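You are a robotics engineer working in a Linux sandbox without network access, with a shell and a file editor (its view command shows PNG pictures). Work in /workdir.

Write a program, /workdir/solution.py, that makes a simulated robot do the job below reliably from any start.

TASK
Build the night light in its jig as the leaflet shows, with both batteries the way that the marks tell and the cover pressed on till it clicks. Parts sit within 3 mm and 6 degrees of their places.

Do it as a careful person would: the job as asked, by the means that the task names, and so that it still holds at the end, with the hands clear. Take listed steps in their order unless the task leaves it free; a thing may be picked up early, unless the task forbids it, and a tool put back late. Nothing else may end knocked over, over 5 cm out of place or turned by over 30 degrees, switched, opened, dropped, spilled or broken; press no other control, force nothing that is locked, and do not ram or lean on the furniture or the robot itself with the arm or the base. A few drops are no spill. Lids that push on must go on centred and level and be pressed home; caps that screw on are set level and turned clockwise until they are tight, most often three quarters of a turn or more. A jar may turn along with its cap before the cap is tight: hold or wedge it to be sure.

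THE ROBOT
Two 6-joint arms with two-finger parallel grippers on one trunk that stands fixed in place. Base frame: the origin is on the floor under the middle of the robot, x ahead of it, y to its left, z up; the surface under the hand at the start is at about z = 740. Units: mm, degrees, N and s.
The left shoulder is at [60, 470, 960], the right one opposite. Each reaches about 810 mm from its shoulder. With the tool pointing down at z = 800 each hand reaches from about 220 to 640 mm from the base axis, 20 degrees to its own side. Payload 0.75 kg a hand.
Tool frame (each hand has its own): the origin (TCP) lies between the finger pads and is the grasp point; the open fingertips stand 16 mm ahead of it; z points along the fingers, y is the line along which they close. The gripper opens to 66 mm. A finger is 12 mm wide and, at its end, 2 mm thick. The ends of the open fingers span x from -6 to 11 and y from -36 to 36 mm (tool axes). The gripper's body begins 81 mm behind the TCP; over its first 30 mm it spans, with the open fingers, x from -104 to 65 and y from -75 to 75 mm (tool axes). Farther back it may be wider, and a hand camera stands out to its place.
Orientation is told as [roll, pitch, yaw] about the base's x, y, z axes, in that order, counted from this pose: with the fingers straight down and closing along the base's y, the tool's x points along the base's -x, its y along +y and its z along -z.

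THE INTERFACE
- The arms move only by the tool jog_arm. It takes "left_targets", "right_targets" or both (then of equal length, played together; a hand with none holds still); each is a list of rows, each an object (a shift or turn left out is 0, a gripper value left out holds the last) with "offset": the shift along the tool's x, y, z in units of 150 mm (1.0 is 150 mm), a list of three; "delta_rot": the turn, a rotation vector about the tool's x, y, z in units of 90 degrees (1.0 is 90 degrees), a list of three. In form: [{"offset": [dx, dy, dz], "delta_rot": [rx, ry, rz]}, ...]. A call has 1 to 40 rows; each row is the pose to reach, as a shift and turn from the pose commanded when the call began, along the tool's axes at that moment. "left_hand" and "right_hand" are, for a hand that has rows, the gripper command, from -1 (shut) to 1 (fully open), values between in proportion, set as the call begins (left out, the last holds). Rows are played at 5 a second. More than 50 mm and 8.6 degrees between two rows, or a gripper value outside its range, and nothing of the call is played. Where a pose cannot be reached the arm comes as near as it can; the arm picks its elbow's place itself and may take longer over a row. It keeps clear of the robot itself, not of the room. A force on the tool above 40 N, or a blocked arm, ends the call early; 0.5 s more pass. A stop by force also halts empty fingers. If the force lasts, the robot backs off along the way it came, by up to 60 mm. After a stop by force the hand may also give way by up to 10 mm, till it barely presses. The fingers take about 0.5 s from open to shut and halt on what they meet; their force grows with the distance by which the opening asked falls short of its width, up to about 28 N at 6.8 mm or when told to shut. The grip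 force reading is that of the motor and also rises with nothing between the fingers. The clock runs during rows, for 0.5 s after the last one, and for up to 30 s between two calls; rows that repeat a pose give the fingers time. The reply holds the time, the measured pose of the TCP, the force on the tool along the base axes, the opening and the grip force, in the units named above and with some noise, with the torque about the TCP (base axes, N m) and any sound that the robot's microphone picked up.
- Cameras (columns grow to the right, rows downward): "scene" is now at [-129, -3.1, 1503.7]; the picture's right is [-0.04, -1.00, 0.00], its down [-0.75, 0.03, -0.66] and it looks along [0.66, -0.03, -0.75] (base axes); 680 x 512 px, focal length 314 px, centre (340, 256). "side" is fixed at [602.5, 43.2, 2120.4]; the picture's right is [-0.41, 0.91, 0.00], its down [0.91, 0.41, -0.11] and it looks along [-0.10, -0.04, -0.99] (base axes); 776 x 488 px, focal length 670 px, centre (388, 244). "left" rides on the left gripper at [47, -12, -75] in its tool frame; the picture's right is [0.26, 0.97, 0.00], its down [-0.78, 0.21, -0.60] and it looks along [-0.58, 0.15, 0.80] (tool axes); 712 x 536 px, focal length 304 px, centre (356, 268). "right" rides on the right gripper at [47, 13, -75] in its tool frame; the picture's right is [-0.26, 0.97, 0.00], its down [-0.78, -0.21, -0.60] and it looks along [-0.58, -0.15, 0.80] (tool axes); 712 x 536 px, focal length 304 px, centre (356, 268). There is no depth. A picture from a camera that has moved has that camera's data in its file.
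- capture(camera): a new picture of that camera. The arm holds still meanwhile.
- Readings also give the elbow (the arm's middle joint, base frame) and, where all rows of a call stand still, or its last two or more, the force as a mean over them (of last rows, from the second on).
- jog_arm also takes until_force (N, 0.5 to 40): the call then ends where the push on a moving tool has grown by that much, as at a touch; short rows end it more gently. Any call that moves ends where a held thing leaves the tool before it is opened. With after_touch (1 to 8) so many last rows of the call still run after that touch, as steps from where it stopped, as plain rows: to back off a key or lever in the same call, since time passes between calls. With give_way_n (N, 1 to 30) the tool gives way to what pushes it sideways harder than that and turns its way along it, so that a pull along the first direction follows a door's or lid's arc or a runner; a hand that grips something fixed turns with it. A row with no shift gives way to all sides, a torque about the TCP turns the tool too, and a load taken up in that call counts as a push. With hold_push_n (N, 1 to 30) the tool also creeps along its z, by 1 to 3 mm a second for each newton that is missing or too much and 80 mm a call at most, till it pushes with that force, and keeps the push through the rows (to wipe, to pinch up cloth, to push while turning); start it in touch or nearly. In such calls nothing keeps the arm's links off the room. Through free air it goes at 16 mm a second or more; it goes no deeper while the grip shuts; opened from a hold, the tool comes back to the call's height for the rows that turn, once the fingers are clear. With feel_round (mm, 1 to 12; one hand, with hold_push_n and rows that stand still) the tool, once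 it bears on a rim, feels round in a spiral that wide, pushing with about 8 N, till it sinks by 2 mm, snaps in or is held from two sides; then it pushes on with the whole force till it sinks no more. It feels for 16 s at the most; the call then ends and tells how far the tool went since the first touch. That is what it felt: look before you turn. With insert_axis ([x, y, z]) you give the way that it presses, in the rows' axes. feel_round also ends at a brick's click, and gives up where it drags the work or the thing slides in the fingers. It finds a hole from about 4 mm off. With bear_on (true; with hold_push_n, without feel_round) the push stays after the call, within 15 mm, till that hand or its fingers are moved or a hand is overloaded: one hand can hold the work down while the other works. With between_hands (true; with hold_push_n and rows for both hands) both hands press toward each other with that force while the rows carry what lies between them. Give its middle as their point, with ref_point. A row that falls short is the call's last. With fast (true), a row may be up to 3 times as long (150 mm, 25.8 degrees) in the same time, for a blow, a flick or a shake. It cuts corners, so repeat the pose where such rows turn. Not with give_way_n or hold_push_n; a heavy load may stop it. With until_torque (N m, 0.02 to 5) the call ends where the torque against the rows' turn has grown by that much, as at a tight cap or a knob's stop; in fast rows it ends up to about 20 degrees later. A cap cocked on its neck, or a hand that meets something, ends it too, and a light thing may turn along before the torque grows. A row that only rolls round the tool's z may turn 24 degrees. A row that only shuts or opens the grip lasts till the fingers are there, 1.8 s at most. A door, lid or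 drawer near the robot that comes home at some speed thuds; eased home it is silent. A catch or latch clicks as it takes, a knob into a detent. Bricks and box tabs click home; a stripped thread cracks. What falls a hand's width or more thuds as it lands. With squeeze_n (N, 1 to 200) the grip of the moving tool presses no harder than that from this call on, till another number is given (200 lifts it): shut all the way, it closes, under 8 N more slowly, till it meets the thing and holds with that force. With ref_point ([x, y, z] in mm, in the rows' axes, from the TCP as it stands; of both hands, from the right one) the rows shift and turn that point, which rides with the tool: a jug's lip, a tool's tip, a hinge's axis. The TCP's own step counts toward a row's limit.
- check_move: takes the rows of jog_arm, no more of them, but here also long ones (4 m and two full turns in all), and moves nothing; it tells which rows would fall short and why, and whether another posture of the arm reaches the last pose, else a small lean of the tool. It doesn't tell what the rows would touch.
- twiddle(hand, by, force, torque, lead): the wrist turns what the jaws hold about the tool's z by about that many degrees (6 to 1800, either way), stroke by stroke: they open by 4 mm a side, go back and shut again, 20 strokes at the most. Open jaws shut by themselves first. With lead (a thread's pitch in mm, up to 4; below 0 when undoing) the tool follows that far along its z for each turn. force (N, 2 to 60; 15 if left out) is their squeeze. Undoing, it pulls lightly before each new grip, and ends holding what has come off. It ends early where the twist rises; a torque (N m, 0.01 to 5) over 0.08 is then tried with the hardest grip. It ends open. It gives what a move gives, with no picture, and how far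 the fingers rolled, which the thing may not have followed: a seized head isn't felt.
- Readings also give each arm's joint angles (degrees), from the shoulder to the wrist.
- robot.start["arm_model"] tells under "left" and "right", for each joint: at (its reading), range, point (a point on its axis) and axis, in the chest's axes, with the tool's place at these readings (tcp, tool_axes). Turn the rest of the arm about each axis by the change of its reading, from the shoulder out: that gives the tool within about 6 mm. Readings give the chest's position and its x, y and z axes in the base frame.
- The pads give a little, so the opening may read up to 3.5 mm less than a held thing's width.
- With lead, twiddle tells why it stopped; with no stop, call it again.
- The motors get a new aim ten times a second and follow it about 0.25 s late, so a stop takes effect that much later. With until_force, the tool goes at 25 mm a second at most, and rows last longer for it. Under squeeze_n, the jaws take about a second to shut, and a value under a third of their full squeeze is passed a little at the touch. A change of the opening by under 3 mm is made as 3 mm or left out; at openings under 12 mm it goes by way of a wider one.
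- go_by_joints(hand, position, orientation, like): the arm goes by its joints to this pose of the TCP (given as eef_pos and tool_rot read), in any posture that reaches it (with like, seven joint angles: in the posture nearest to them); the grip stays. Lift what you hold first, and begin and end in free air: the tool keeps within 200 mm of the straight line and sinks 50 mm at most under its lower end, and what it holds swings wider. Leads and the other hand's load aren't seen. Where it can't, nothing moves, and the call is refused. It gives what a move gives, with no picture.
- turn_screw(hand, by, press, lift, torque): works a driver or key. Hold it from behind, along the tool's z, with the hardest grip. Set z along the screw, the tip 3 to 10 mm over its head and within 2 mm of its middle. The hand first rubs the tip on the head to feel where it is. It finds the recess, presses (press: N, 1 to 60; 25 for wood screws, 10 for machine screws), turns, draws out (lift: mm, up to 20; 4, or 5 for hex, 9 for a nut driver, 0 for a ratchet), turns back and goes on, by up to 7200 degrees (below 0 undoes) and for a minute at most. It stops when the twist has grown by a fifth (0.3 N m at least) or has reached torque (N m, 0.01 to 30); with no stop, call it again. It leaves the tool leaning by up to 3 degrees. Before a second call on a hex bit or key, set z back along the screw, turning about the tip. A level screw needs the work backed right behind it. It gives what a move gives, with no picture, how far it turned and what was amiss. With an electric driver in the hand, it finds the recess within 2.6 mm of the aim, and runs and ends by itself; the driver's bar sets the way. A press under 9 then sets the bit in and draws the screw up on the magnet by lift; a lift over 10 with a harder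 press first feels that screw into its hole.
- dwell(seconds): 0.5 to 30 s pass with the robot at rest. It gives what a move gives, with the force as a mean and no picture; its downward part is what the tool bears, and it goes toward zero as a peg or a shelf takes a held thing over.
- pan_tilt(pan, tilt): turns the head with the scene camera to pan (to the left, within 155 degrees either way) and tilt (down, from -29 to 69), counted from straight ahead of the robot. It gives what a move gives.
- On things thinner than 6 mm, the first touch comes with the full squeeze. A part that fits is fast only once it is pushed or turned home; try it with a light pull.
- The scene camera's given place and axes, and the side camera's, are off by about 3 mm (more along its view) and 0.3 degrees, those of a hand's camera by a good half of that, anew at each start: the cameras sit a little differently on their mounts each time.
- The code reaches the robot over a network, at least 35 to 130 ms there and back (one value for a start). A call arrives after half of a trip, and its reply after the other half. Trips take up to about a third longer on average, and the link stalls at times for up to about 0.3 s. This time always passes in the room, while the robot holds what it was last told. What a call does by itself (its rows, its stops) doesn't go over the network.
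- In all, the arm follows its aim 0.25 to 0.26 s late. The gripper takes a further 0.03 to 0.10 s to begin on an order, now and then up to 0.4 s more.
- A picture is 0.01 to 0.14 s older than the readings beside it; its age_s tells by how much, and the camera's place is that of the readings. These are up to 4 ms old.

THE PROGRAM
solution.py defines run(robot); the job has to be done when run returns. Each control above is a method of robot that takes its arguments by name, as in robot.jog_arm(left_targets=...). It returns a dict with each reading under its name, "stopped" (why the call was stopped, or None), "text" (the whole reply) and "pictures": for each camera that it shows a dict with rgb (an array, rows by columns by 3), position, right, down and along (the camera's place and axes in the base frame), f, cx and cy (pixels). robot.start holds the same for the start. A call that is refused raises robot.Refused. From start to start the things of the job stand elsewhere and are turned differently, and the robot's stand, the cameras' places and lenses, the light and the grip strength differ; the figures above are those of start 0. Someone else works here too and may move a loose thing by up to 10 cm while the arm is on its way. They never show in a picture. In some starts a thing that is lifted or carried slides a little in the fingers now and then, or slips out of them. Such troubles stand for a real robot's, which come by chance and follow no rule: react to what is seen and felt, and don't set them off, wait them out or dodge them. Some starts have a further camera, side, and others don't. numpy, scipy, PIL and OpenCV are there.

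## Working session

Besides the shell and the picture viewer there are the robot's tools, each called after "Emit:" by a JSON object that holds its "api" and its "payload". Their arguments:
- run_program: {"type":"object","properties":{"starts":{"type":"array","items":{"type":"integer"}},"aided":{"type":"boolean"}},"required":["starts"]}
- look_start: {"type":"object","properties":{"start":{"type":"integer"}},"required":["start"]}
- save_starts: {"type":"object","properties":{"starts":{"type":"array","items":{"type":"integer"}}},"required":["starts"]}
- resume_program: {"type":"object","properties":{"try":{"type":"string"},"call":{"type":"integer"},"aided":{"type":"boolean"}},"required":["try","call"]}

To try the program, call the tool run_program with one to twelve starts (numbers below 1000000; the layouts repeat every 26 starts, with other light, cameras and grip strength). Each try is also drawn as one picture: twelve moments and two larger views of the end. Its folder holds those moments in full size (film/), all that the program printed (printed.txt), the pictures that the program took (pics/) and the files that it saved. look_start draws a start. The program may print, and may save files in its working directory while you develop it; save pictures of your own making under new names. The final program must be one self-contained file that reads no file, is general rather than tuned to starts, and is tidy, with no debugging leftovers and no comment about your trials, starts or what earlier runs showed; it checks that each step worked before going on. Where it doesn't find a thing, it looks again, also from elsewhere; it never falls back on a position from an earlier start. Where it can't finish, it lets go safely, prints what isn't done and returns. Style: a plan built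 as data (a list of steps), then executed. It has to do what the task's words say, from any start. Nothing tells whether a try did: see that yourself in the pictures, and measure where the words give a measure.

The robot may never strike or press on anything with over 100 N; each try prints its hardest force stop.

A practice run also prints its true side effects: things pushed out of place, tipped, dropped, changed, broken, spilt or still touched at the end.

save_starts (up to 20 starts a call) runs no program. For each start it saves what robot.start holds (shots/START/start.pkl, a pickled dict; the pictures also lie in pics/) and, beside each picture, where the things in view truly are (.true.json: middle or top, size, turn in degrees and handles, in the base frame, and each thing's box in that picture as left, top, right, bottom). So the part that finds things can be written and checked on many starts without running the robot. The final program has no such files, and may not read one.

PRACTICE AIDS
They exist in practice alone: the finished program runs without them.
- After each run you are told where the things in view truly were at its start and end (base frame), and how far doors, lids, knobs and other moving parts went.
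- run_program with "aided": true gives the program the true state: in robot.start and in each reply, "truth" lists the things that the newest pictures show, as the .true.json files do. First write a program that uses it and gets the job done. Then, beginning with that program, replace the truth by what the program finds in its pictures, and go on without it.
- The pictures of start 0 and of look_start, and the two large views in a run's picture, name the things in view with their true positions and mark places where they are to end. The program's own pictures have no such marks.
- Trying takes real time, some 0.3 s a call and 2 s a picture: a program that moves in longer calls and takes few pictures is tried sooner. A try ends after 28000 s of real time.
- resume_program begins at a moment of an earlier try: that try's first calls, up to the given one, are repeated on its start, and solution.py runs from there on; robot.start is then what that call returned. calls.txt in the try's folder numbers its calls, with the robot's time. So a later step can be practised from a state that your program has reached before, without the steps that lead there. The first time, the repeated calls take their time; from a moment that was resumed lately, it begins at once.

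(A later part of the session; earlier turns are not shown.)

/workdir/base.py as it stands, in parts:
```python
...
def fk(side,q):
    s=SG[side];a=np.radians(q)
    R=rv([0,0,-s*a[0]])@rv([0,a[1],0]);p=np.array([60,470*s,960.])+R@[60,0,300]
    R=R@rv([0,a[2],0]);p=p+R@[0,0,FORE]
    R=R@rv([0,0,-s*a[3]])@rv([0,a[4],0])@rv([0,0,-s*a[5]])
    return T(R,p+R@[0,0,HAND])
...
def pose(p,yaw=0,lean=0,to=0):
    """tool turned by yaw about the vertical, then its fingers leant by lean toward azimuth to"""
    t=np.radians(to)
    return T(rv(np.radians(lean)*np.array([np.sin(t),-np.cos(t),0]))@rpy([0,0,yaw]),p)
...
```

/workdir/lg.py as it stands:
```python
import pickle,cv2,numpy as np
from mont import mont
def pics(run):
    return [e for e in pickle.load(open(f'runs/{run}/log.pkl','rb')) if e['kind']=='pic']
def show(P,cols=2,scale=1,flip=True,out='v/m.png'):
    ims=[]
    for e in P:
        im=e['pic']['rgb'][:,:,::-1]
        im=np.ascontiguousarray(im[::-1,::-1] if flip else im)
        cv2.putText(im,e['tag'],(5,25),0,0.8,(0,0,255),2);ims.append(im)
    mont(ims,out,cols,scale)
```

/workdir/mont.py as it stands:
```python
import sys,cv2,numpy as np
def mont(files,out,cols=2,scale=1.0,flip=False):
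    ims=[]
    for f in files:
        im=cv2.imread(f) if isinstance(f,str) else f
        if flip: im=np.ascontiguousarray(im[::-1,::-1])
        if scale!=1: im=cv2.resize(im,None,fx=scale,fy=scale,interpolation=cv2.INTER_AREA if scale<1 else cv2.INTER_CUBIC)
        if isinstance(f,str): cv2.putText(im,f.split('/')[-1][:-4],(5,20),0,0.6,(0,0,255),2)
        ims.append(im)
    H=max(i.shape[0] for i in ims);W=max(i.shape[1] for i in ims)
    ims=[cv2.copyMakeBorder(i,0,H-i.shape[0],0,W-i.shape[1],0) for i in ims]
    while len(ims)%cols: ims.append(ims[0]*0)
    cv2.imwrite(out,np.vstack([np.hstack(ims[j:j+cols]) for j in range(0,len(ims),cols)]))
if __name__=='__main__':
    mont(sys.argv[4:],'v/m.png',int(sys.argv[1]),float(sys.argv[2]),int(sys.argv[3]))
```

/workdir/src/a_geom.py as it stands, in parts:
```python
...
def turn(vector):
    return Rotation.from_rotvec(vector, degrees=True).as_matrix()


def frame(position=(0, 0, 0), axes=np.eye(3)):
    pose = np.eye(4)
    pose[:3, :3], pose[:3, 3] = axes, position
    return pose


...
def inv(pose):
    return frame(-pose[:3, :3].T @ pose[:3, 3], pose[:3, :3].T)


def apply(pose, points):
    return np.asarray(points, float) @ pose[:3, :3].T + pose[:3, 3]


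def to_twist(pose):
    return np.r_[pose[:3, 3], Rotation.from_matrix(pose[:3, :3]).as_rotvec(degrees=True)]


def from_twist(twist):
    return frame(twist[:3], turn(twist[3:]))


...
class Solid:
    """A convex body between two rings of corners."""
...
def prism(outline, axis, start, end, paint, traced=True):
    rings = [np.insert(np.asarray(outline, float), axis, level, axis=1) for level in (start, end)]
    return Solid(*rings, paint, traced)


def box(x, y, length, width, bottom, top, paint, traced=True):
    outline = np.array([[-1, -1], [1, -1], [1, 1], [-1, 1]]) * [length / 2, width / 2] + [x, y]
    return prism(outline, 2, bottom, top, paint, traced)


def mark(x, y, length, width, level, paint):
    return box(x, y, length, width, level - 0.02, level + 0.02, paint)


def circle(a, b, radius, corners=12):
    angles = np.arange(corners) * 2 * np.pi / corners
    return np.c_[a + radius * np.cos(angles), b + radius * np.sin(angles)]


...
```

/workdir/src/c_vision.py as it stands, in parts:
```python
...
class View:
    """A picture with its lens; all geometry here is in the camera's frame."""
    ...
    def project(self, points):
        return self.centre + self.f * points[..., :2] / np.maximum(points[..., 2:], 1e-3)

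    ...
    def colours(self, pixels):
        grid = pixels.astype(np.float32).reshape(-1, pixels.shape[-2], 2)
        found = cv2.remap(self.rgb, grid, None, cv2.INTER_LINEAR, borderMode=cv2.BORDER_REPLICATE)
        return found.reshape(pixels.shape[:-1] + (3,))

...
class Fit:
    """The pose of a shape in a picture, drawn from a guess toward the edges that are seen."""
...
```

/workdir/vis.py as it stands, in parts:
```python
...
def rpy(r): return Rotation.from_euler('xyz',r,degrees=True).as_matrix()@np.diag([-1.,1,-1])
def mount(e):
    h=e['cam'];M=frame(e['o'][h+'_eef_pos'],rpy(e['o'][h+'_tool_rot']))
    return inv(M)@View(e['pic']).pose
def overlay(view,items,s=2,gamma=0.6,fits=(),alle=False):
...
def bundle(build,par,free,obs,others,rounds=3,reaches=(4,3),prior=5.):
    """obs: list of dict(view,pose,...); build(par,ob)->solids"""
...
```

```bash
cd /workdir; cat >> vis.py <<'E'
def finger_solids(gap):
    tip=np.array([[8,.25,16],[8,1.95,16],[-2,1.95,16],[-2,.25,16]]);knuckle=np.array([[17.5,4.4,-30],[17.5,21.2,-30],[-17.7,21.2,-30],[-17.7,4.4,-30]])
    out=[]
    for s in(-1,1):
        f=lambda r:(r+[0,gap/2,0])*[1,s,1]
        out.append(Solid(f(tip),f(knuckle),'finger'))
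        out.append(Solid(f(np.array([[19,4.4,-30],[19,30,-30],[-18,30,-30],[-18,4.4,-30.]])),f(np.array([[23,7,-45],[23,32,-45],[-21,32,-45],[-21,7,-45.]])),'finger',False))
        out.append(Solid(f(np.array([[28,7,-38],[28,32,-38],[-21,32,-38],[-21,6,-38.]])),f(np.array([[28,8,-80],[28,32,-80],[-21,32,-80],[-21,8,-80.]])),'finger',False))
    return out
def carry(pose,cov):
    R=pose[:3,:3];p=pose[:3,3];K=np.array([[0,-p[2],p[1]],[p[2],0,-p[0]],[-p[1],p[0],0]])
    A=np.block([[R,np.radians(1)*K@R],[np.zeros((3,3)),R]]);return A@cov@A.T
def calib(E):
    """true camera pose in tool frame from pictures E (one camera, one start)"""
    G=mount(E[0]);out=[]
    for e in E:
        g=e['o'][e['cam']+'_finger_gap']
        if g<45: continue
        f=Fit(View(e['pic']),finger_solids(g),inv(G),[],carry(G,np.diag([1.5,1.5,3,.2,.2,.2])**2),(16,8,4,2))
        if f.count>110: out.append(to_twist(f.pose@G))
        if len(out)>5: break
    return inv(from_twist(np.median(out,0))@inv(G))
def load(run,pred,body):
    A=pics(run);M={h:calib([e for e in A if e['cam']==h]) for h in('left','right')}
    obs=[]
    for e in A:
        if e['cam'] in M and pred(e):
            h=e['cam'];tool=frame(e['o'][h+'_eef_pos'],rpy(e['o'][h+'_tool_rot']))
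            B=body(e) if callable(body) else body
            obs.append(dict(view=View(e['pic']),e=e,tool=tool,mount=M[h],body=B,guess0=inv(tool@M[h])@B,fing=(finger_solids(e['o'][h+'_finger_gap']),inv(M[h]))))
    return obs
TABLE=[box(0,0,1500,1500,-20,0,'table',False)]
E
cat > m_jig.py <<'E'
from vis import *
par=dict(L=210,W=92,H=12,PL=171,PW=57,zb=12,zp=16,mx1=11,mx2=45,my=15,pl=7,pw=1.8,ml=6,mw=3.4,cx=57,cw=5,cl=14,ch=26,px=67,pr=5.5,ph=33,nr=2.2,nh=41)
def jig(p,ob=None):
    L,W,H,PL,PW=[p[k] for k in('L','W','H','PL','PW')]
    S=[box(0,s*(W+PW)/4,L,(W-PW)/2,0,H,'wood') for s in(-1,1)]+[box(s*(L+PL)/4,0,(L-PL)/2,PW,0,H,'wood') for s in(-1,1)]
    S+=[box(0,0,PL,PW,4,p['zb'],'black'),box(0,0,158,44,4,p['zp'],'black')]
    for s in(-1,1):
        for x in(p['mx2'],-p['mx1']): S+=[mark(x,s*p['my'],p['pl'],p['pw'],p['zp'],'red'),mark(x,s*p['my'],p['pw'],p['pl'],p['zp'],'red')]
        for x in(-p['mx2'],p['mx1']): S+=[mark(x,s*p['my'],p['ml'],p['mw'],p['zp'],'white')]
        S+=[prism(circle(s*p['px'],0,p['pr']),2,15,p['ph'],'black'),prism(circle(s*p['px'],0,p['nr']),2,15,p['nh'],'black')]
    for x in(-p['cx'],0,p['cx']): S+=[box(x,0,p['cw'],p['cl'],15,p['ch'],'metal',False)]
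    return S
def Jp(x,y): return frame([x,y,740],turn([0,0,-90]))
obs=load('004_start3',lambda e:e['tag'].startswith('jig'),Jp(540,-100))+load('005_start23',lambda e:e['tag'].startswith('jl'),Jp(540,0))
others=lambda o:[o['fing'],(TABLE,o['pose'])]
if __name__=='__main__':
    for o in obs:
        o['pose']=o['guess0']
        f=Fit(o['view'],jig(par),o['guess0'],others(o),carry(inv(o['body'])@o['tool'],np.diag([6,6,6,3,3,3.])**2),(40,30,20,12,8));o['pose']=f.pose
    free=[k for k in par if k not in('PL','H','cx','cw','cl','ch','nh','ph')]
    par=bundle(jig,par,free,obs,others,3,(8,6));par=bundle(jig,par,free,obs,others,3,(3,2))
    for o in obs:
        true=o['body']@inv(o['pose'])@inv(o['mount'])
        print(o['e']['tag'],np.round(true[:3,3]-o['tool'][:3,3],1),np.round(Rotation.from_matrix(true[:3,:3]@o['tool'][:3,:3].T).as_rotvec(degrees=True),1),o['e']['o'][o['e']['cam']+'_joint angles'])
    pickle.dump((par,[o['pose'] for o in obs]),open('jig.pkl','wb'))
    mont([overlay(o['view'],[(jig(par),o['pose']),o['fing']],2,fits=[o['fit']])[::-1,::-1][450:,400:] for o in (obs[4],obs[8])],'v/m.png',1)
E
time python3 m_jig.py
```

```text
rms 0.411 shares [0.87 0.85 0.87 0.82 0.76 0.84 0.78 0.78 0.73 0.91 0.9  0.91 0.92 0.92
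 0.94 0.92 0.9  0.93 0.95 0.97 0.91 0.93 0.88 0.9  0.85 0.84 0.82 0.84
 0.92 0.91 0.85]
L=209.41(0.06), W=89.66(0.04), PW=57.18(0.03), zb=12.07(0.02), zp=17.68(0.04), mx1=11.02(0.03), mx2=46.63(0.04), my=14.76(0.02), pl=6.67(0.06), pw=1.66(0.05), ml=4.94(0.07), mw=5.73(0.08), px=67.85(0.09), pr=4.92(0.06), nr=1.81(0.07)
rms 0.212 shares [0.93 0.94 0.94 0.88 0.82 0.9  0.7  0.76 0.77 0.94 0.93 0.91 0.89 0.91
 0.93 0.96 0.95 0.97 0.97 0.93 0.94 0.96 0.96 0.94 0.89 0.93 0.9  0.85
 0.94 0.94 0.93]
L=209.42(0.06), W=89.64(0.04), PW=57.21(0.03), zb=12.02(0.02), zp=17.93(0.05), mx1=10.99(0.02), mx2=46.72(0.03), my=14.75(0.03), pl=6.71(0.06), pw=1.61(0.04), ml=4.93(0.05), mw=5.83(0.08), px=67.93(0.09), pr=4.88(0.07), nr=1.82(0.07)
jig0 [-1.4  1.4 -2.9] [ 1.  -0.6  3.7] [42.1, 47.3, 0.0, 56.1, 0.4, 76.8, 42.1]
jig1 [-1.1  1.  -2.3] [ 0.3 -0.6  3.8] [42.1, 47.6, 0.0, 59.2, -6.7, 65.3, 44.2]
jig2 [-0.7  0.8 -1.4] [ 0.3 -1.4  3.6] [37.4, 49.3, 0.0, 57.2, 0.9, 58.9, 37.3]
jig3 [-0.4  0.3 -0.9] [-0.  -1.6  3.4] [36.1, 50.1, 0.0, 57.9, 2.2, 51.8, 35.4]
jig4 [-0.4 -0.2 -0.4] [-0.5 -2.   3.2] [39.2, 51.1, 0.0, 61.3, 1.2, 37.4, 38.4]
jig5 [-0.7  0.9 -1.5] [ 0.5 -1.2  3.6] [33.6, 51.9, 0.0, 55.8, 2.0, 62.6, 33.0]
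jig6 [-1.6 -1.3 -2.5] [-1.1 -0.3  3.6] [47.7, 42.6, 0.0, 86.0, -43.9, 29.7, 81.7]
jig7 [-1.8 -6.8 -3.4] [-1.7  1.2  4.9] [51.6, 42.4, 0.0, 97.7, -92.0, 30.6, 132.3]
jig8 [-3.7 -2.3 -2.9] [-1.9 -0.8  3. ] [49.1, 42.8, 0.0, 92.8, -98.4, 14.2, 121.9]
jig9 [-0.4  0.4 -1.9] [ 0.4 -1.4  3.5] [36.6, 43.2, 0.0, 69.4, 3.1, 52.7, -9.7]
jig10 [-0.4  0.4 -1.4] [ 0.6 -0.9  3.7] [35.8, 50.6, 0.0, 54.3, 2.3, 65.5, -54.9]
jig11 [-0.6  0.6 -1.6] [ 0.6 -0.9  3.6] [34.1, 50.4, 0.0, 60.1, 2.5, 60.7, -56.9]
jig12 [ 1.  -0.1 -0.4] [ 0.8 -1.9  3. ] [31.9, 50.3, 0.0, 61.1, 23.1, 54.2, -69.4]
jig13 [ 2.2 -0.9 -0.7] [ 0.6 -2.9  1.7] [20.5, 49.4, 0.0, 74.6, 55.9, 53.5, -103.4]
jig14 [ 1.3 -1.  -0.3] [ 0.4 -2.   3. ] [36.2, 51.1, 0.0, 59.8, 23.2, 46.1, -66.9]
jig15 [-1.  -0.2 -1.1] [ 0.9 -1.   3.8] [38.9, 48.4, 0.0, 55.0, 0.7, 67.0, 38.1]
jig16 [ 0.2  0.3 -0.7] [ 0.7 -1.   3.4] [37.0, 46.9, 0.0, 60.1, 7.1, 60.6, 113.6]
jig17 [ 0.5 -0.4 -0.7] [ 1.1 -1.7  3.1] [32.5, 48.1, 0.0, 60.2, 17.5, 58.8, 114.8]
jig18 [ 1.8 -1.5 -0.7] [ 0.8 -2.9  2. ] [26.3, 49.0, 0.0, 68.8, 47.2, 52.6, 89.6]
jig19 [ 0.9 -0.3 -1.1] [ 0.6 -1.7  3.1] [29.1, 45.7, 0.0, 70.5, 17.6, 50.6, 109.8]
jig20 [ 0.3 -0.1 -2.7] [1.6 0.1 3.7] [31.7, 52.0, 0.0, 50.8, 0.6, 77.4, 121.6]
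jig21 [-0.2 -0.2 -1. ] [ 0.4 -1.3  3.3] [37.8, 42.6, 0.0, 69.3, 4.1, 49.3, 165.5]
jl0 [5.9 4.6 2.9] [-1.2 -1.5  0.8] [35.0, 43.7, 0.0, 77.6, 43.9, 32.9, 92.5]
jl1 [6.6 5.3 3.3] [-1.1 -1.6  1. ] [35.1, 50.0, 0.0, 68.7, 48.9, 32.5, 90.0]
jl2 [3.6 3.9 1.8] [-1.1 -0.8  0.1] [41.6, 48.9, 0.0, 70.8, 6.0, 22.2, 82.8]
jl3 [2.6 2.5 1.6] [-1.3 -0.7 -0.4] [43.1, 48.9, 0.0, 65.7, 2.3, 31.6, 42.3]
jl4 [2.7 2.6 1.9] [-1.2 -0.5 -0.2] [43.1, 50.4, 0.0, 63.1, 2.7, 32.4, -3.5]
jl5 [6.1 4.1 3.2] [-1.3 -1.4  0.8] [36.3, 50.5, 0.0, 65.5, 40.8, 34.5, -81.7]
jl6 [ 0.2  0.  -0.1] [-2.  -0.3 -0.9] [42.4, 37.1, 0.0, 74.0, 1.1, 50.3, -48.0]
jl7 [0.3 0.2 0.2] [-2.  -0.2 -0.9] [42.4, 37.0, 0.0, 73.9, 1.2, 50.5, 42.0]
jl8 [ 0.1 -0.9  0.6] [-1.8 -0.2 -0.8] [42.4, 37.0, 0.0, 73.7, 1.4, 50.7, 131.8]
real	0m27.987s
user	0m35.134s
sys	0m0.293s
```

View /workdir/v/m.png

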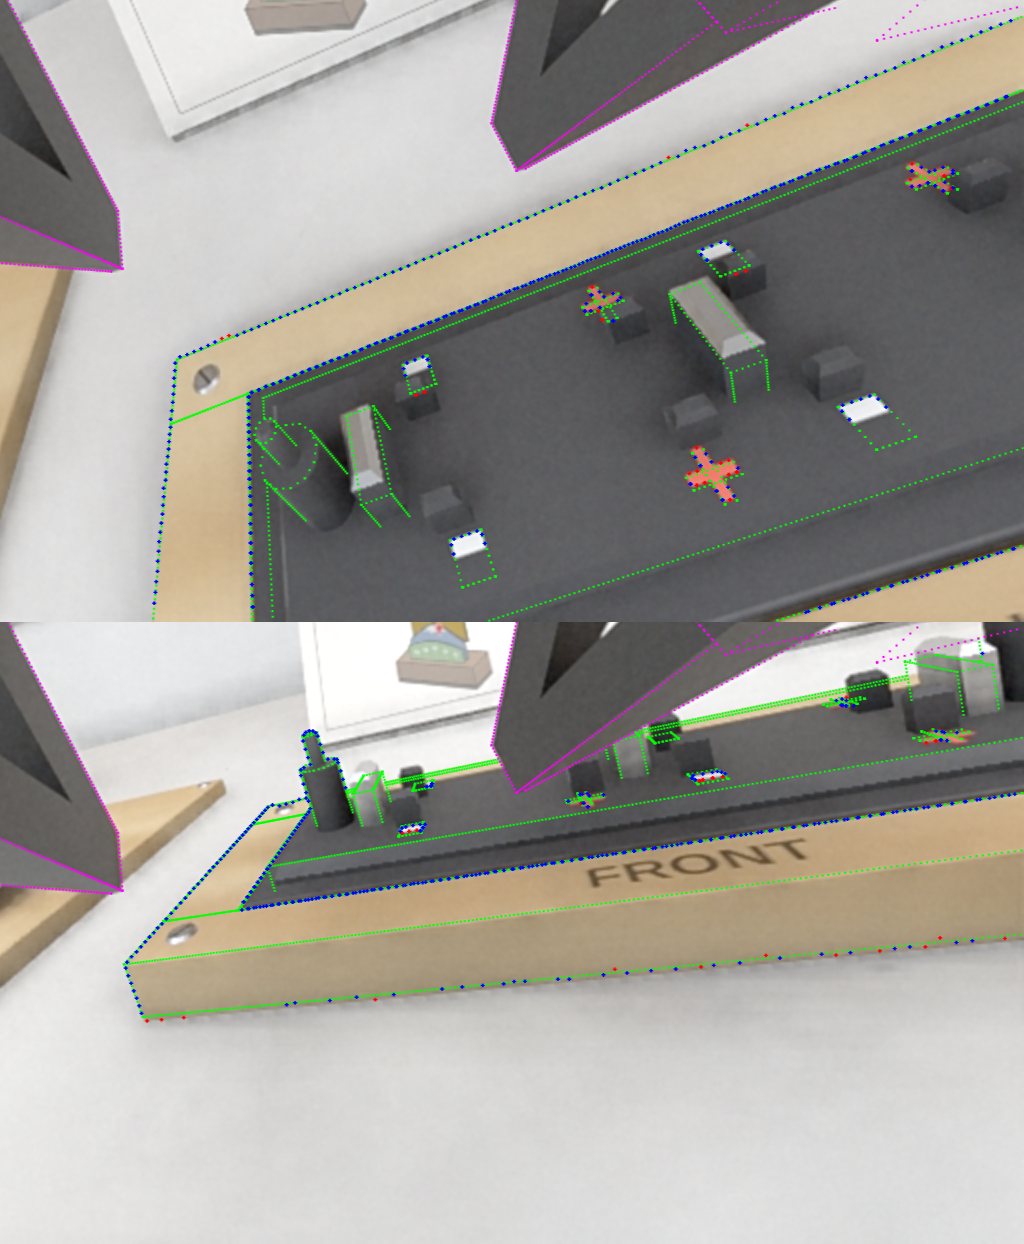

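```bash
cd /workdir; cat > m_err.py <<'E'
from m_jig import *
import base
par,poses=pickle.load(open('jig.pkl','rb'))
for o,p in zip(obs,poses): o['pose']=p
for h in('right','left'):
    O=[o for o in obs if o['e']['cam']==h and o['e']['tag'] not in('jig7','jig8')]
    Q=[np.delete(o['e']['o'][h+'_joint angles'],2) for o in O];Tt=[o['body']@inv(o['pose'])@inv(o['mount']) for o in O]
    def res(x,n):
        return np.concatenate([to_twist(inv(frame(x[6:9])@base.fk(h,q+x[:6])@frame(x[9:12]))@t)*[1,1,1,3,3,3] for q,t in zip(Q,Tt)]+[x[:6]/10,x[6:9]/n,x[9:12]/n])
    for n in(0.01,3):
        r=least_squares(res,np.zeros(12),args=(n,));print(h,n,np.round(r.x,2),np.round(r.fun[:-12].reshape(-1,6).std(0)/[1,1,1,3,3,3],2))
def rect(o,org,u,v,ur,vr,s,g=0.5):
    U,V=np.meshgrid(np.arange(*ur,1/s),np.arange(vr[1],vr[0],-1/s))
    P=np.array(org)+U[...,None]*u+V[...,None]*v
    im=o['view'].colours(o['view'].project(apply(o['pose'],P)))
    im=np.ascontiguousarray((255*np.clip(im*1.3,0,1)**g).astype(np.uint8)[:,:,::-1])
    for a in range(int(np.ceil(ur[0]/5)*5),int(ur[1]),5):
        x=int((a-ur[0])*s);cv2.line(im,(x,0),(x,im.shape[0]),(0,255,255) if a%10==0 else(0,160,160),1) if a%10==0 else None;cv2.putText(im,str(a),(x+2,12),0,.4,(0,0,255))
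    for a in range(int(np.ceil(vr[0]/5)*5),int(vr[1]),5):
        y=int((vr[1]-a)*s);cv2.line(im,(0,y),(im.shape[1],y),(0,255,255),1) if a%10==0 else None;cv2.putText(im,str(a),(0,y),0,.4,(0,0,255))
    return im
if __name__=='__main__':
    mont([rect(obs[18],[0,0,18],X,Y,(-90,90),(-31,31),9),rect(obs[4],[0,0,18],X,Y,(-90,90),(-31,31),9),rect(obs[8],[0,0,0],X,Z,(-90,90),(10,46),9)],'v/m.png',1)
E
python3 m_err.py
```

```text
right 0.01 [-0.19 -0.46  1.22  0.9  -1.49 -4.25 -0.   -0.   -0.   -0.   -0.    0.  ] [0.78 0.48 0.43 0.19 0.38 0.11]
right 3 [-0.03 -0.51  0.51  0.81 -0.96 -3.96 -1.04 -2.92 -3.31 -0.04  0.07  1.23] [0.44 0.46 0.32 0.21 0.22 0.11]
left 0.01 [-0.66 -0.66  1.33  2.42 -1.89 -2.65 -0.    0.   -0.    0.    0.    0.  ] [0.46 0.48 0.23 0.17 0.22 0.09]
left 3 [-0.83 -0.53  0.77  2.37 -1.56 -2.67 -2.61  0.33 -1.31  0.25  0.03  0.76] [0.4  0.35 0.27 0.1  0.12 0.06]
```

View /workdir/v/m.png

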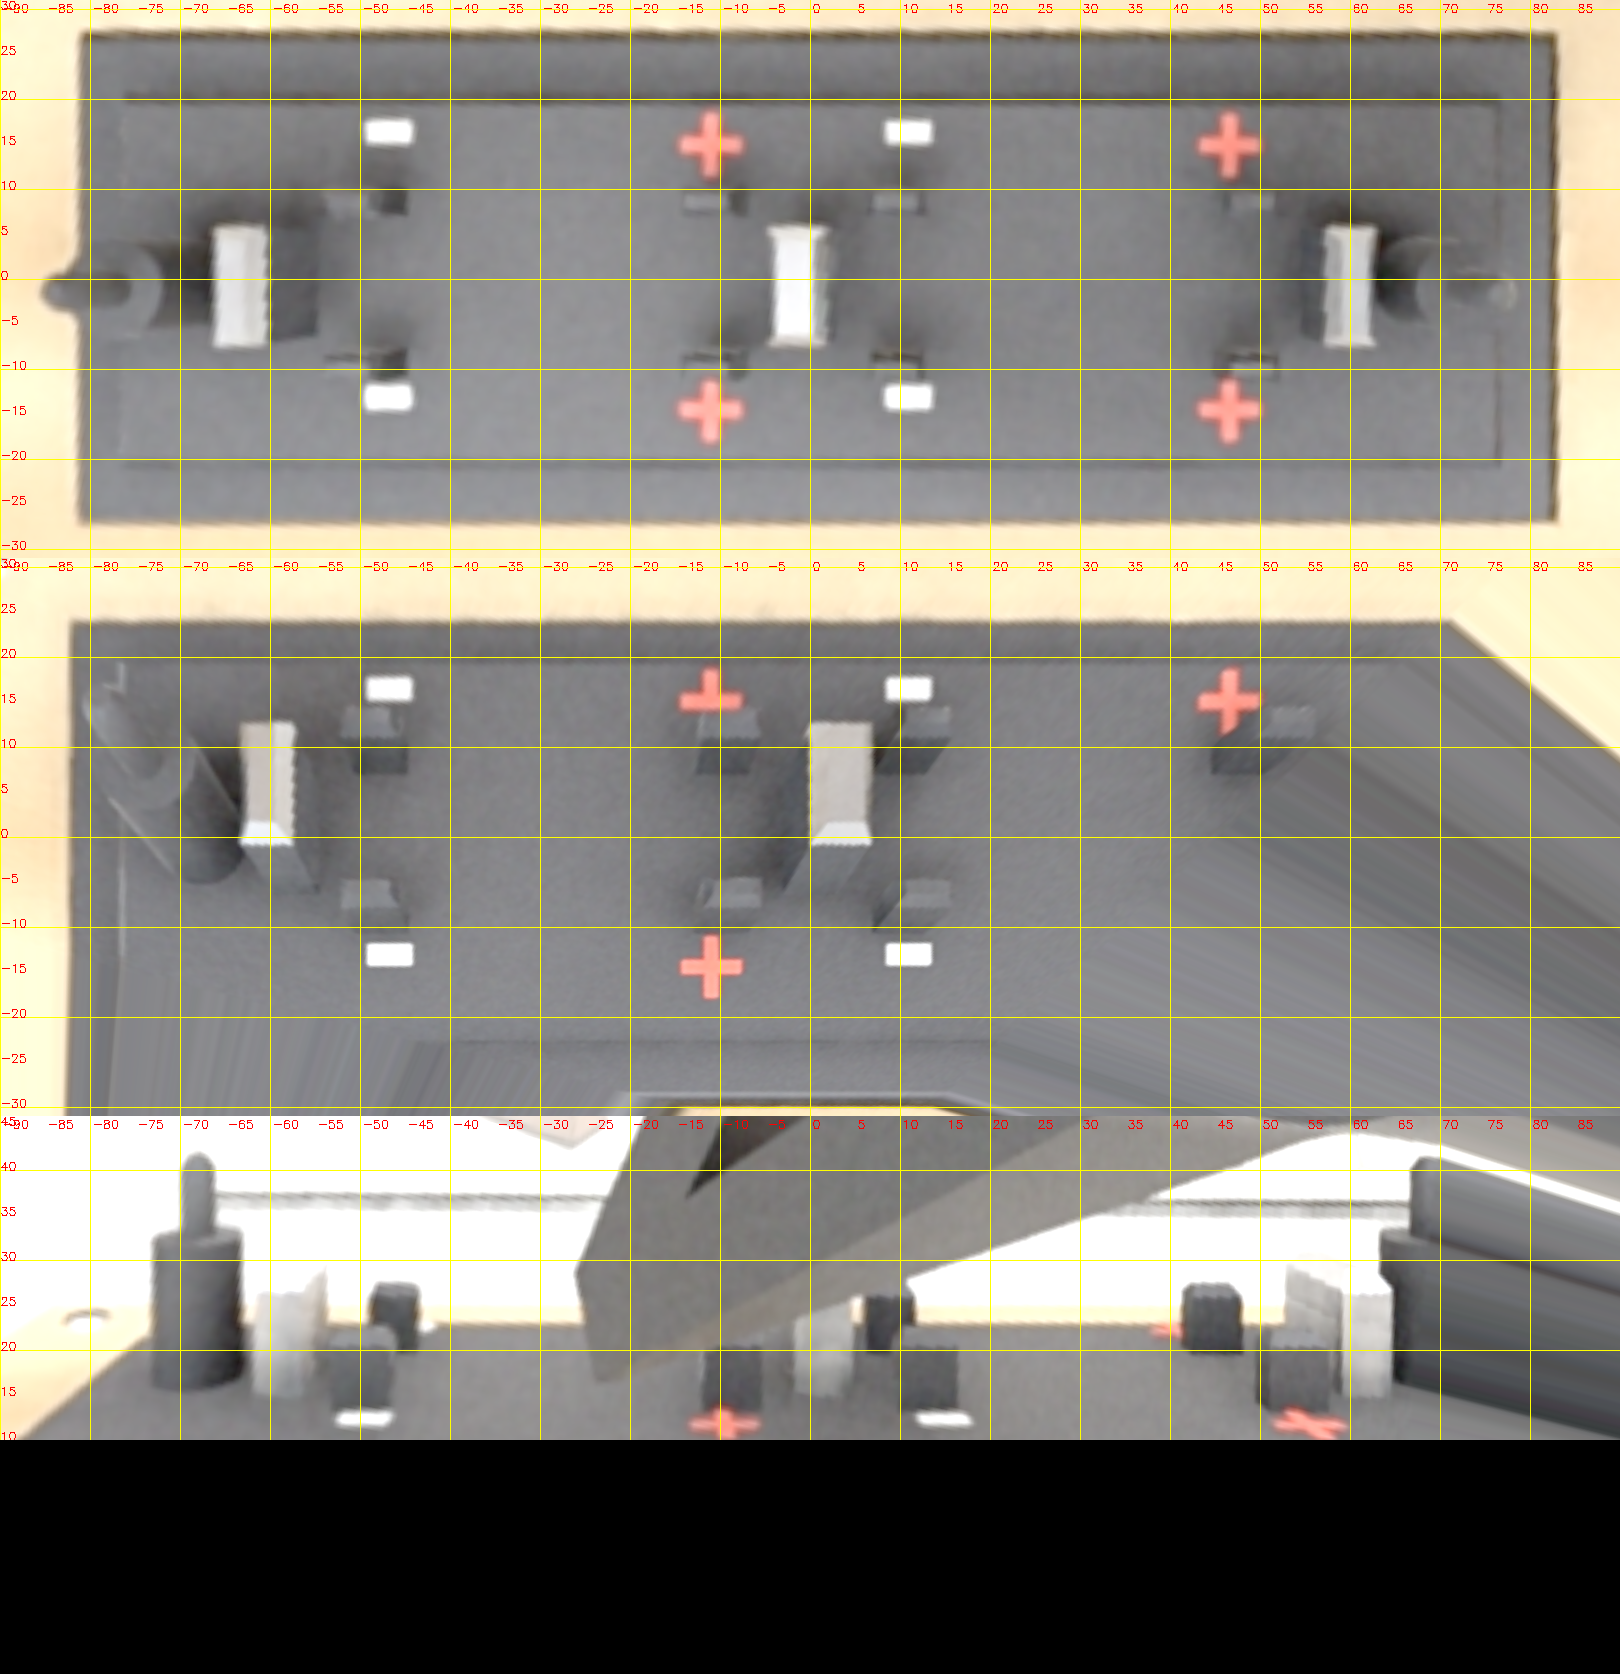

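```bash
cd /workdir; cat >> vis.py <<'E'
def rect(o,org,u,v,ur,vr,s,g=0.6,gain=0.95):
    U,V=np.meshgrid(np.arange(*ur,1/s),np.arange(vr[1],vr[0],-1/s))
    P=np.array(org)+U[...,None]*u+V[...,None]*v
    im=o['view'].colours(o['view'].project(apply(o['pose'],P)))
    im=np.ascontiguousarray((255*np.clip(im*gain,0,1)**g).astype(np.uint8)[:,:,::-1]);ov=im.copy()
    for a in range(int(np.ceil(ur[0]/10)*10),int(ur[1]),10):
        x=int((a-ur[0])*s);cv2.line(ov,(x,0),(x,im.shape[0]),(255,0,255),1);cv2.putText(im,str(a),(x+2,12),0,.4,(0,0,255))
    for a in range(int(np.ceil(vr[0]/10)*10),int(vr[1]),10):
        y=int((vr[1]-a)*s);cv2.line(ov,(0,y),(im.shape[1],y),(255,0,255),1);cv2.putText(im,str(a),(0,y),0,.4,(0,0,255))
    return cv2.addWeighted(im,.7,ov,.3,0)
import base
DQ={('004_start3','right'):[-0.19,-0.46,1.22,0.9,-1.49,-4.25],('005_start23','left'):[-0.66,-0.66,1.33,2.42,-1.89,-2.65]}
def load2(run,pred,body):
    O=load(run,pred,body)
    for o in O:
        h=o['e']['cam'];q=np.delete(o['e']['o'][h+'_joint angles'],2)
        o['tool']=base.fk(h,q+DQ.get((run,h),0));o['pose']=o['guess0']=inv(o['tool']@o['mount'])@o['body']
    return O
def P_(x,y,z,yaw): return frame([x,y,z],turn([0,0,yaw]))
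def coarse(obs,build,par,others,sd=(6,6,6,3,3,3.)):
    for o in obs:
        o['pose']=Fit(o['view'],build(par,o),o['guess0'],others(o),carry(inv(o['body'])@o['tool'],np.diag(sd)**2),(40,30,20,12,8)).pose
E
cat > m_parts.py <<'E'
from vis import *
def bar(p,o=None):
    S=[box(0,0,p['L'],p['W'],0,p['H'],'metal'),mark(0,0,p['fl'],p['fw'],p['H'],'white')]
    S+=[mark((i-3.5)*p['dx'],j*p['dy'],p['ll'],p['lw'],p['H']+.03,'led') for i in range(8) for j in(-1,0,1)]
    S+=[prism(circle(s*p['hx'],0,p['hr']),2,p['H']-.02,p['H']+.02,'slot') for s in(-1,1)]
    return S
pb=dict(L=152,W=36,H=7,fl=112,fw=34,dx=14,dy=11,ll=8,lw=6,hx=68,hr=2.6)
def cover(p,o=None):
    return [box(0,0,p['L'],p['W'],0,p['H'],'brown')]+[mark(0,j*p['dy'],p['sl'],p['sw'],p['H'],'slot') for j in(-1,0,1)]
pc=dict(L=170,W=56,H=42.5,dy=12,sl=92,sw=4.2)
def cell(p,o=None):
    return [prism(circle(0,0,p['r'],24),0,-p['a'],p['m'],'cell'),prism(circle(0,0,p['r'],24),0,p['m'],p['b'],'white')]
pe=dict(r=7,a=25,m=9,b=24)
if __name__=='__main__':
    ob=load2('004_start3',lambda e:e['tag'] in['tray%d'%i for i in range(9)],P_(550,160,756,-90))
    oth=lambda o:[o['fing'],([box(10,-20,200,230,-16,-8,'wood')],o['pose']),([box(0,0,900,900,-30,-16,'table')],o['pose'])]
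    coarse(ob,bar,pb,oth);fr=[k for k in pb if k not in('L','H')]
    pb=bundle(bar,pb,fr,ob,oth,3,(8,5));pb=bundle(bar,pb,fr,ob,oth,3,(3,2))
    ims=[rect(ob[8],[0,0,7],X,Y,(-90,90),(-25,25),8),rect(ob[3],[0,-18,0],X,Z,(-90,90),(-14,12),8)]
    oc=load2('005_start23',lambda e:e['tag'].startswith('cov'),P_(326,59,740,171))
    oth=lambda o:[o['fing'],(TABLE,o['pose'])]
    coarse(oc,cover,pc,oth);fr=[k for k in pc if k not in('L',)]
    pc=bundle(cover,pc,fr,oc,oth,3,(8,5));pc=bundle(cover,pc,fr,oc,oth,3,(3,2))
    ims+=[rect(oc[2],[0,0,pc['H']],X,Y,(-90,90),(-31,31),8,.5,1.3),rect(oc[5],[0,-28,0],X,Z,(-90,90),(-4,46),8,.5,1.5)]
    oe=load2('005_start23',lambda e:e['tag'] in('bat0','bat1'),P_(608,252,755,88))
    for o in oe: o['pose']=Fit(o['view'],cell(pe),o['guess0'],[o['fing'],([box(0,0,200,200,-17,-7,'wood')],o['pose'])],np.diag([5,5,.1,.1,.1,3])**2,(20,10,5,3)).pose
    ims+=[np.hstack([rect(o,[0,0,0],X,Y,(-45,45),(-14,14),8) for o in oe])]
    cv2.imwrite('v/m.png',np.vstack(ims))
E
python3 m_parts.py
```

```text
rms 0.283 shares [0.88 0.92 0.95 0.81 0.98 0.93 0.97 0.89 0.91]
W=35.92(0.06), fl=111.76(0.13), fw=32.45(0.05), dx=13.77(0.01), dy=10.96(0.02), ll=8.12(0.03), lw=5.43(0.02), hx=67.95(0.10), hr=2.73(0.06)
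rms 0.166 shares [0.93 0.9  0.95 0.82 0.97 0.95 0.97 0.91 0.91]
W=36.17(0.07), fl=112.01(0.14), fw=32.58(0.06), dx=13.85(0.02), dy=11.01(0.02), ll=8.16(0.03), lw=5.45(0.02), hx=68.06(0.12), hr=2.84(0.07)
rms 0.154 shares [1.   1.   0.99 1.   1.   0.99 1.   1.  ]
W=55.95(0.05), H=42.30(0.11), dy=12.02(0.01), sl=91.72(0.13), sw=3.95(0.02)
rms 0.132 shares [1.   1.   0.99 1.   1.   0.99 1.   1.  ]
W=55.95(0.05), H=42.30(0.10), dy=12.02(0.01), sl=91.73(0.13), sw=3.96(0.02)
```

View /workdir/v/m.png

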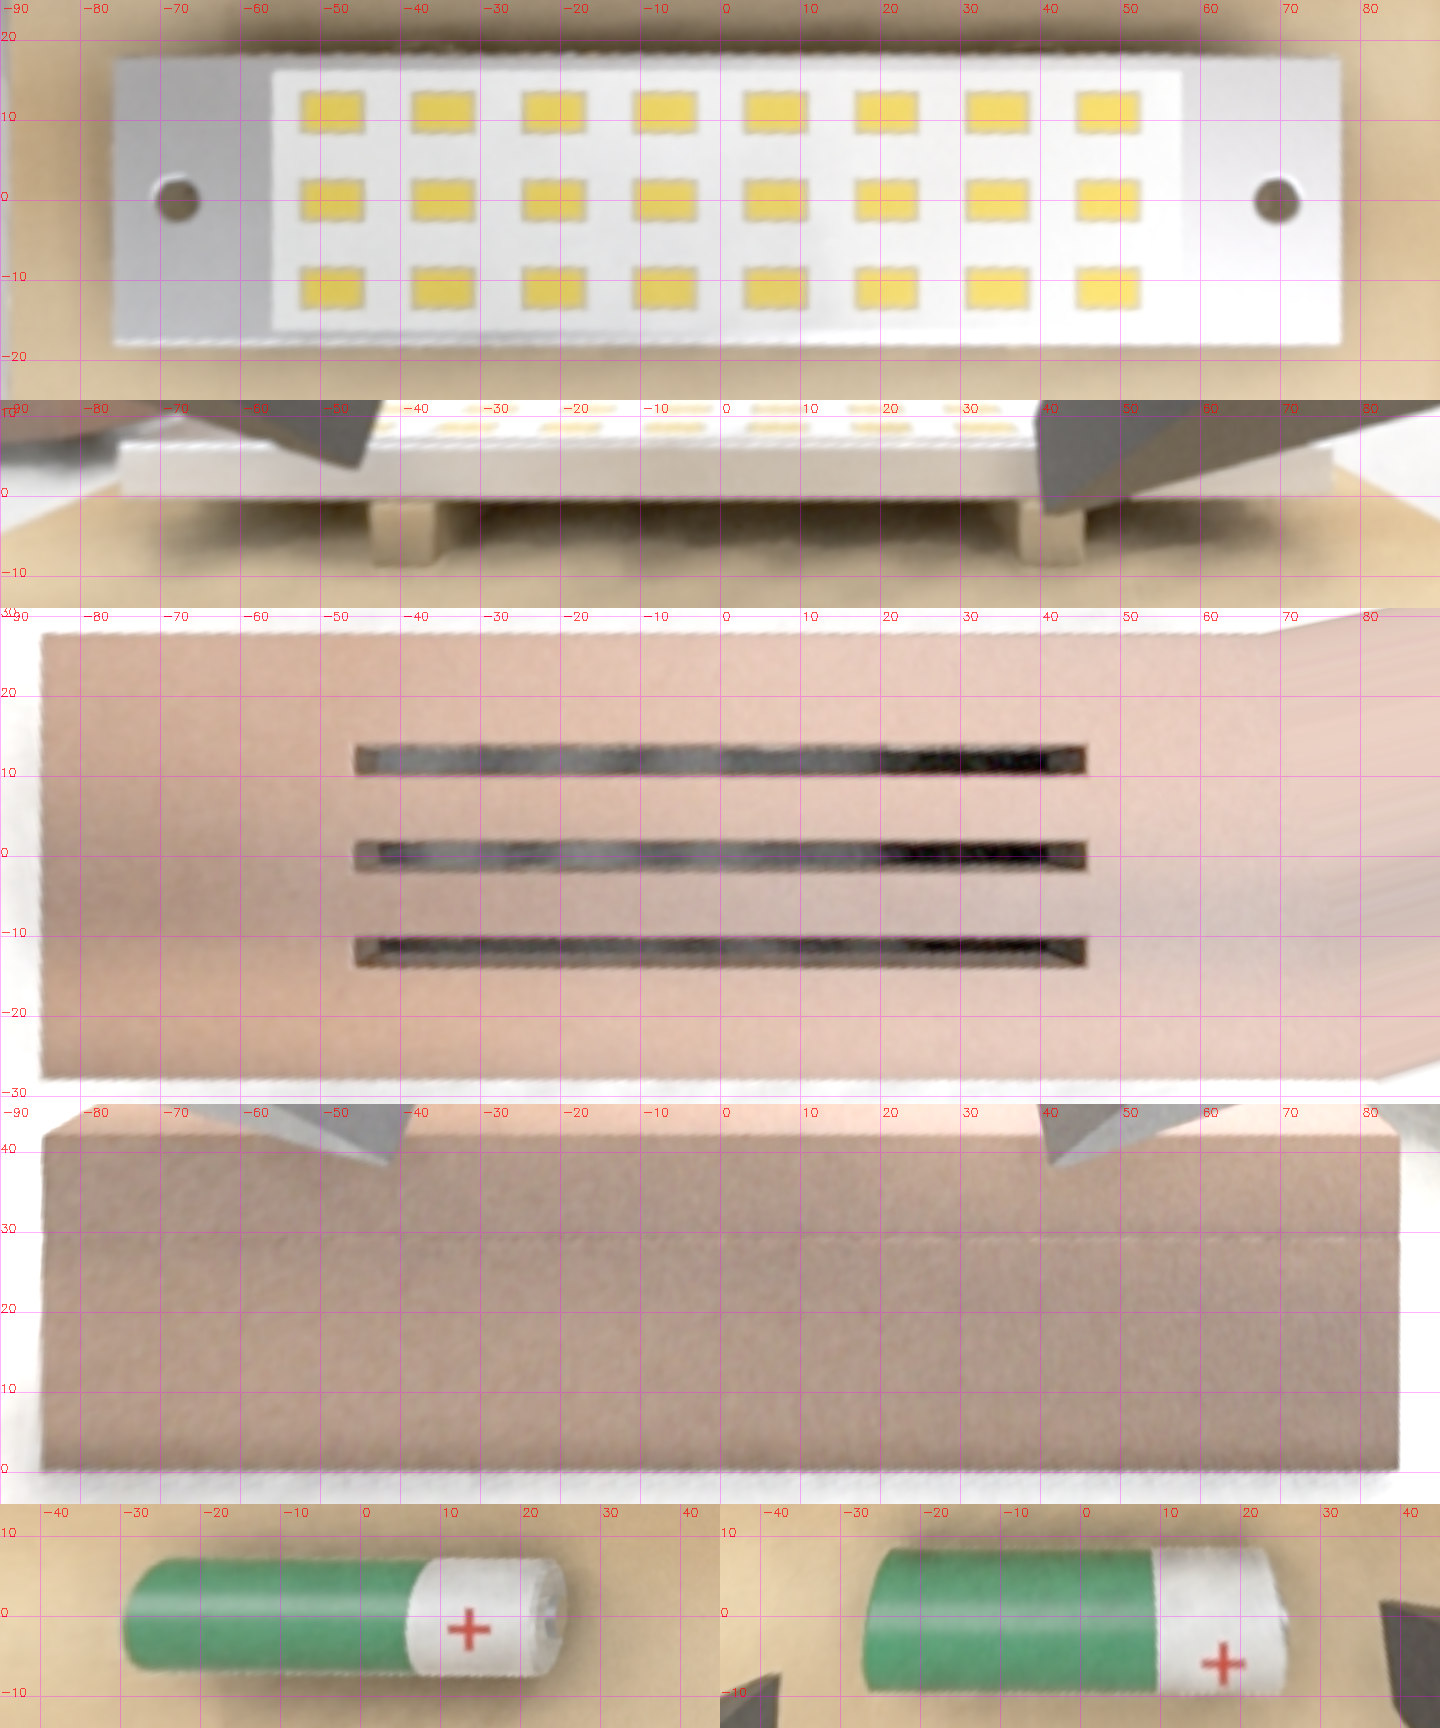

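```bash
cd /workdir; cat > m_rack.py <<'E'
from vis import *
from m_parts import bar as bar0,pb,cell,pe
def arc(w,side,top,n=12):
    h=top-side;R=(w*w+h*h)/(2*h);a=np.linspace(-1,1,n+1)*np.arctan2(w,R-h)
    return np.c_[R*np.sin(a),top-R+R*np.cos(a)]
def outline(p,k):
    if k==0: top=np.c_[np.linspace(-60,60,11),p['s0']+(p['t0']-p['s0'])*(1-np.linspace(-1,1,11)**2)]
    if k==1: top=np.array([[-60,p['s1']],[-p['w1'],p['u1']],[0,p['t1']],[p['w1'],p['u1']],[60,p['s1']]])
    if k==2: top=arc(60,p['t2']-60,p['t2'],24)
    return np.vstack([[[60,0],[-60,0]],top])*[p['w']/60,1]
def rack(p,o=None):
    S=[box(0,0,p['L'],p['W'],0,p['H'],'wood')]
    for k,c in enumerate(('green','blue','yellow')): S.append(prism(outline(p,k)+[0,p['H']],1,(k-1)*65-1.5,(k-1)*65+1.5,c))
    return S
pr=dict(L=140,W=180,H=20,s0=30,t0=46,s1=45,w1=15,u1=78,t1=84,t2=122,w=60)
ob=load2('005_start23',lambda e:e['tag'] in['rack%d'%i for i in range(9)],P_(550,-250,740,-90))
oth=lambda o:[o['fing'],(TABLE,o['pose'])]
coarse(ob,rack,pr,oth);fr=[k for k in pr]
pr=bundle(rack,pr,fr,ob,oth,3,(12,8));pr=bundle(rack,pr,fr,ob,oth,3,(3,2))
ims=[rect(ob[2],[0,-66.5,20],X,Z,(-75,75),(-5,52),5),rect(ob[1],[0,-1.5,20],X,Z,(-75,75),(30,87),5),rect(ob[4],[0,-1.5,20],X,Z,(-75,75),(0,90),5),rect(ob[5],[0,63.5,20],X,Z,(-75,75),(0,125),5)]
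def bar(p,o=None):
    S=[box(0,0,p['L'],p['W'],0,p['H'],'metal'),mark(0,0,p['fl'],p['fw'],p['H'],'white')]
    S+=[mark((i-3.5)*p['dx']+p['ox'],j*p['dy']+p['oy'],p['ll'],p['lw'],p['H']+.03,'led') for i in range(8) for j in(-1,0,1)]
    S+=[prism(circle(s*p['hx'],0,p['hr']),2,p['H']-.02,p['H']+.02,'slot') for s in(-1,1)]
    S+=[box(p['tx'],p['ty'],p['tl'],p['tw'],-16,-8,'wood')]
    return S
pb=dict(pb,ox=-.5,oy=0,dx=13.75,fw=32.4,tx=0,ty=0,tl=200,tw=230)
o2=load2('004_start3',lambda e:e['tag'] in['tray%d'%i for i in range(9)],P_(550,160,756,-90))
oth2=lambda o:[o['fing'],([box(0,0,900,900,-30,-16,'table')],o['pose'])]
coarse(o2,bar,pb,oth2);fr=[k for k in pb if k not in('L','H')]
pb=bundle(bar,pb,fr,o2,oth2,3,(8,5));pb=bundle(bar,pb,fr,o2,oth2,3,(3,2))
ims+=[rect(o2[0],[0,0,-8],X,Y,(-105,105),(-120,-30),3.5)]
mont([np.vstack(ims[:3]),np.vstack([ims[3][:,:735],ims[4]])],'v/m.png',2)
E
python3 m_rack.py
```

```text
rms 0.365 shares [1.   0.99 0.99 0.98 0.96 0.95 0.92 0.84 0.83]
L=140.07(0.17), W=179.33(0.19), H=17.57(0.16), s0=31.92(0.18), t0=48.26(0.15), s1=42.60(0.16), w1=13.97(0.52), u1=81.35(0.42), t1=86.26(0.30), t2=124.33(0.17), w=59.80(0.06)
rms 0.238 shares [0.99 0.99 1.   0.96 0.96 0.96 0.93 0.88 0.84]
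L=140.10(0.17), W=179.28(0.20), H=17.50(0.16), s0=31.86(0.20), t0=48.36(0.15), s1=42.75(0.16), w1=13.93(0.48), u1=81.44(0.39), t1=86.34(0.29), t2=124.40(0.18), w=59.77(0.06)
rms 0.25 shares [0.88 0.95 1.   0.52 1.   0.9  0.99 0.91 0.96]
W=35.69(0.05), fl=112.54(0.10), fw=32.19(0.04), dx=13.72(0.01), dy=10.88(0.01), ll=8.08(0.03), lw=5.39(0.02), hx=68.06(0.08), hr=2.79(0.05), ox=-0.80(0.04), oy=0.02(0.02), tx=-0.10(0.05), ty=-0.13(0.09), tl=199.54(0.12), tw=229.32(0.16)
rms 0.18 shares [0.93 0.95 1.   0.52 1.   0.92 0.99 0.96 0.96]
W=35.75(0.05), fl=112.56(0.09), fw=32.20(0.04), dx=13.72(0.01), dy=10.88(0.01), ll=8.09(0.03), lw=5.39(0.02), hx=68.07(0.08), hr=2.83(0.05), ox=-0.82(0.03), oy=0.01(0.02), tx=-0.06(0.06), ty=-0.15(0.10), tl=199.54(0.12), tw=229.40(0.16)
```

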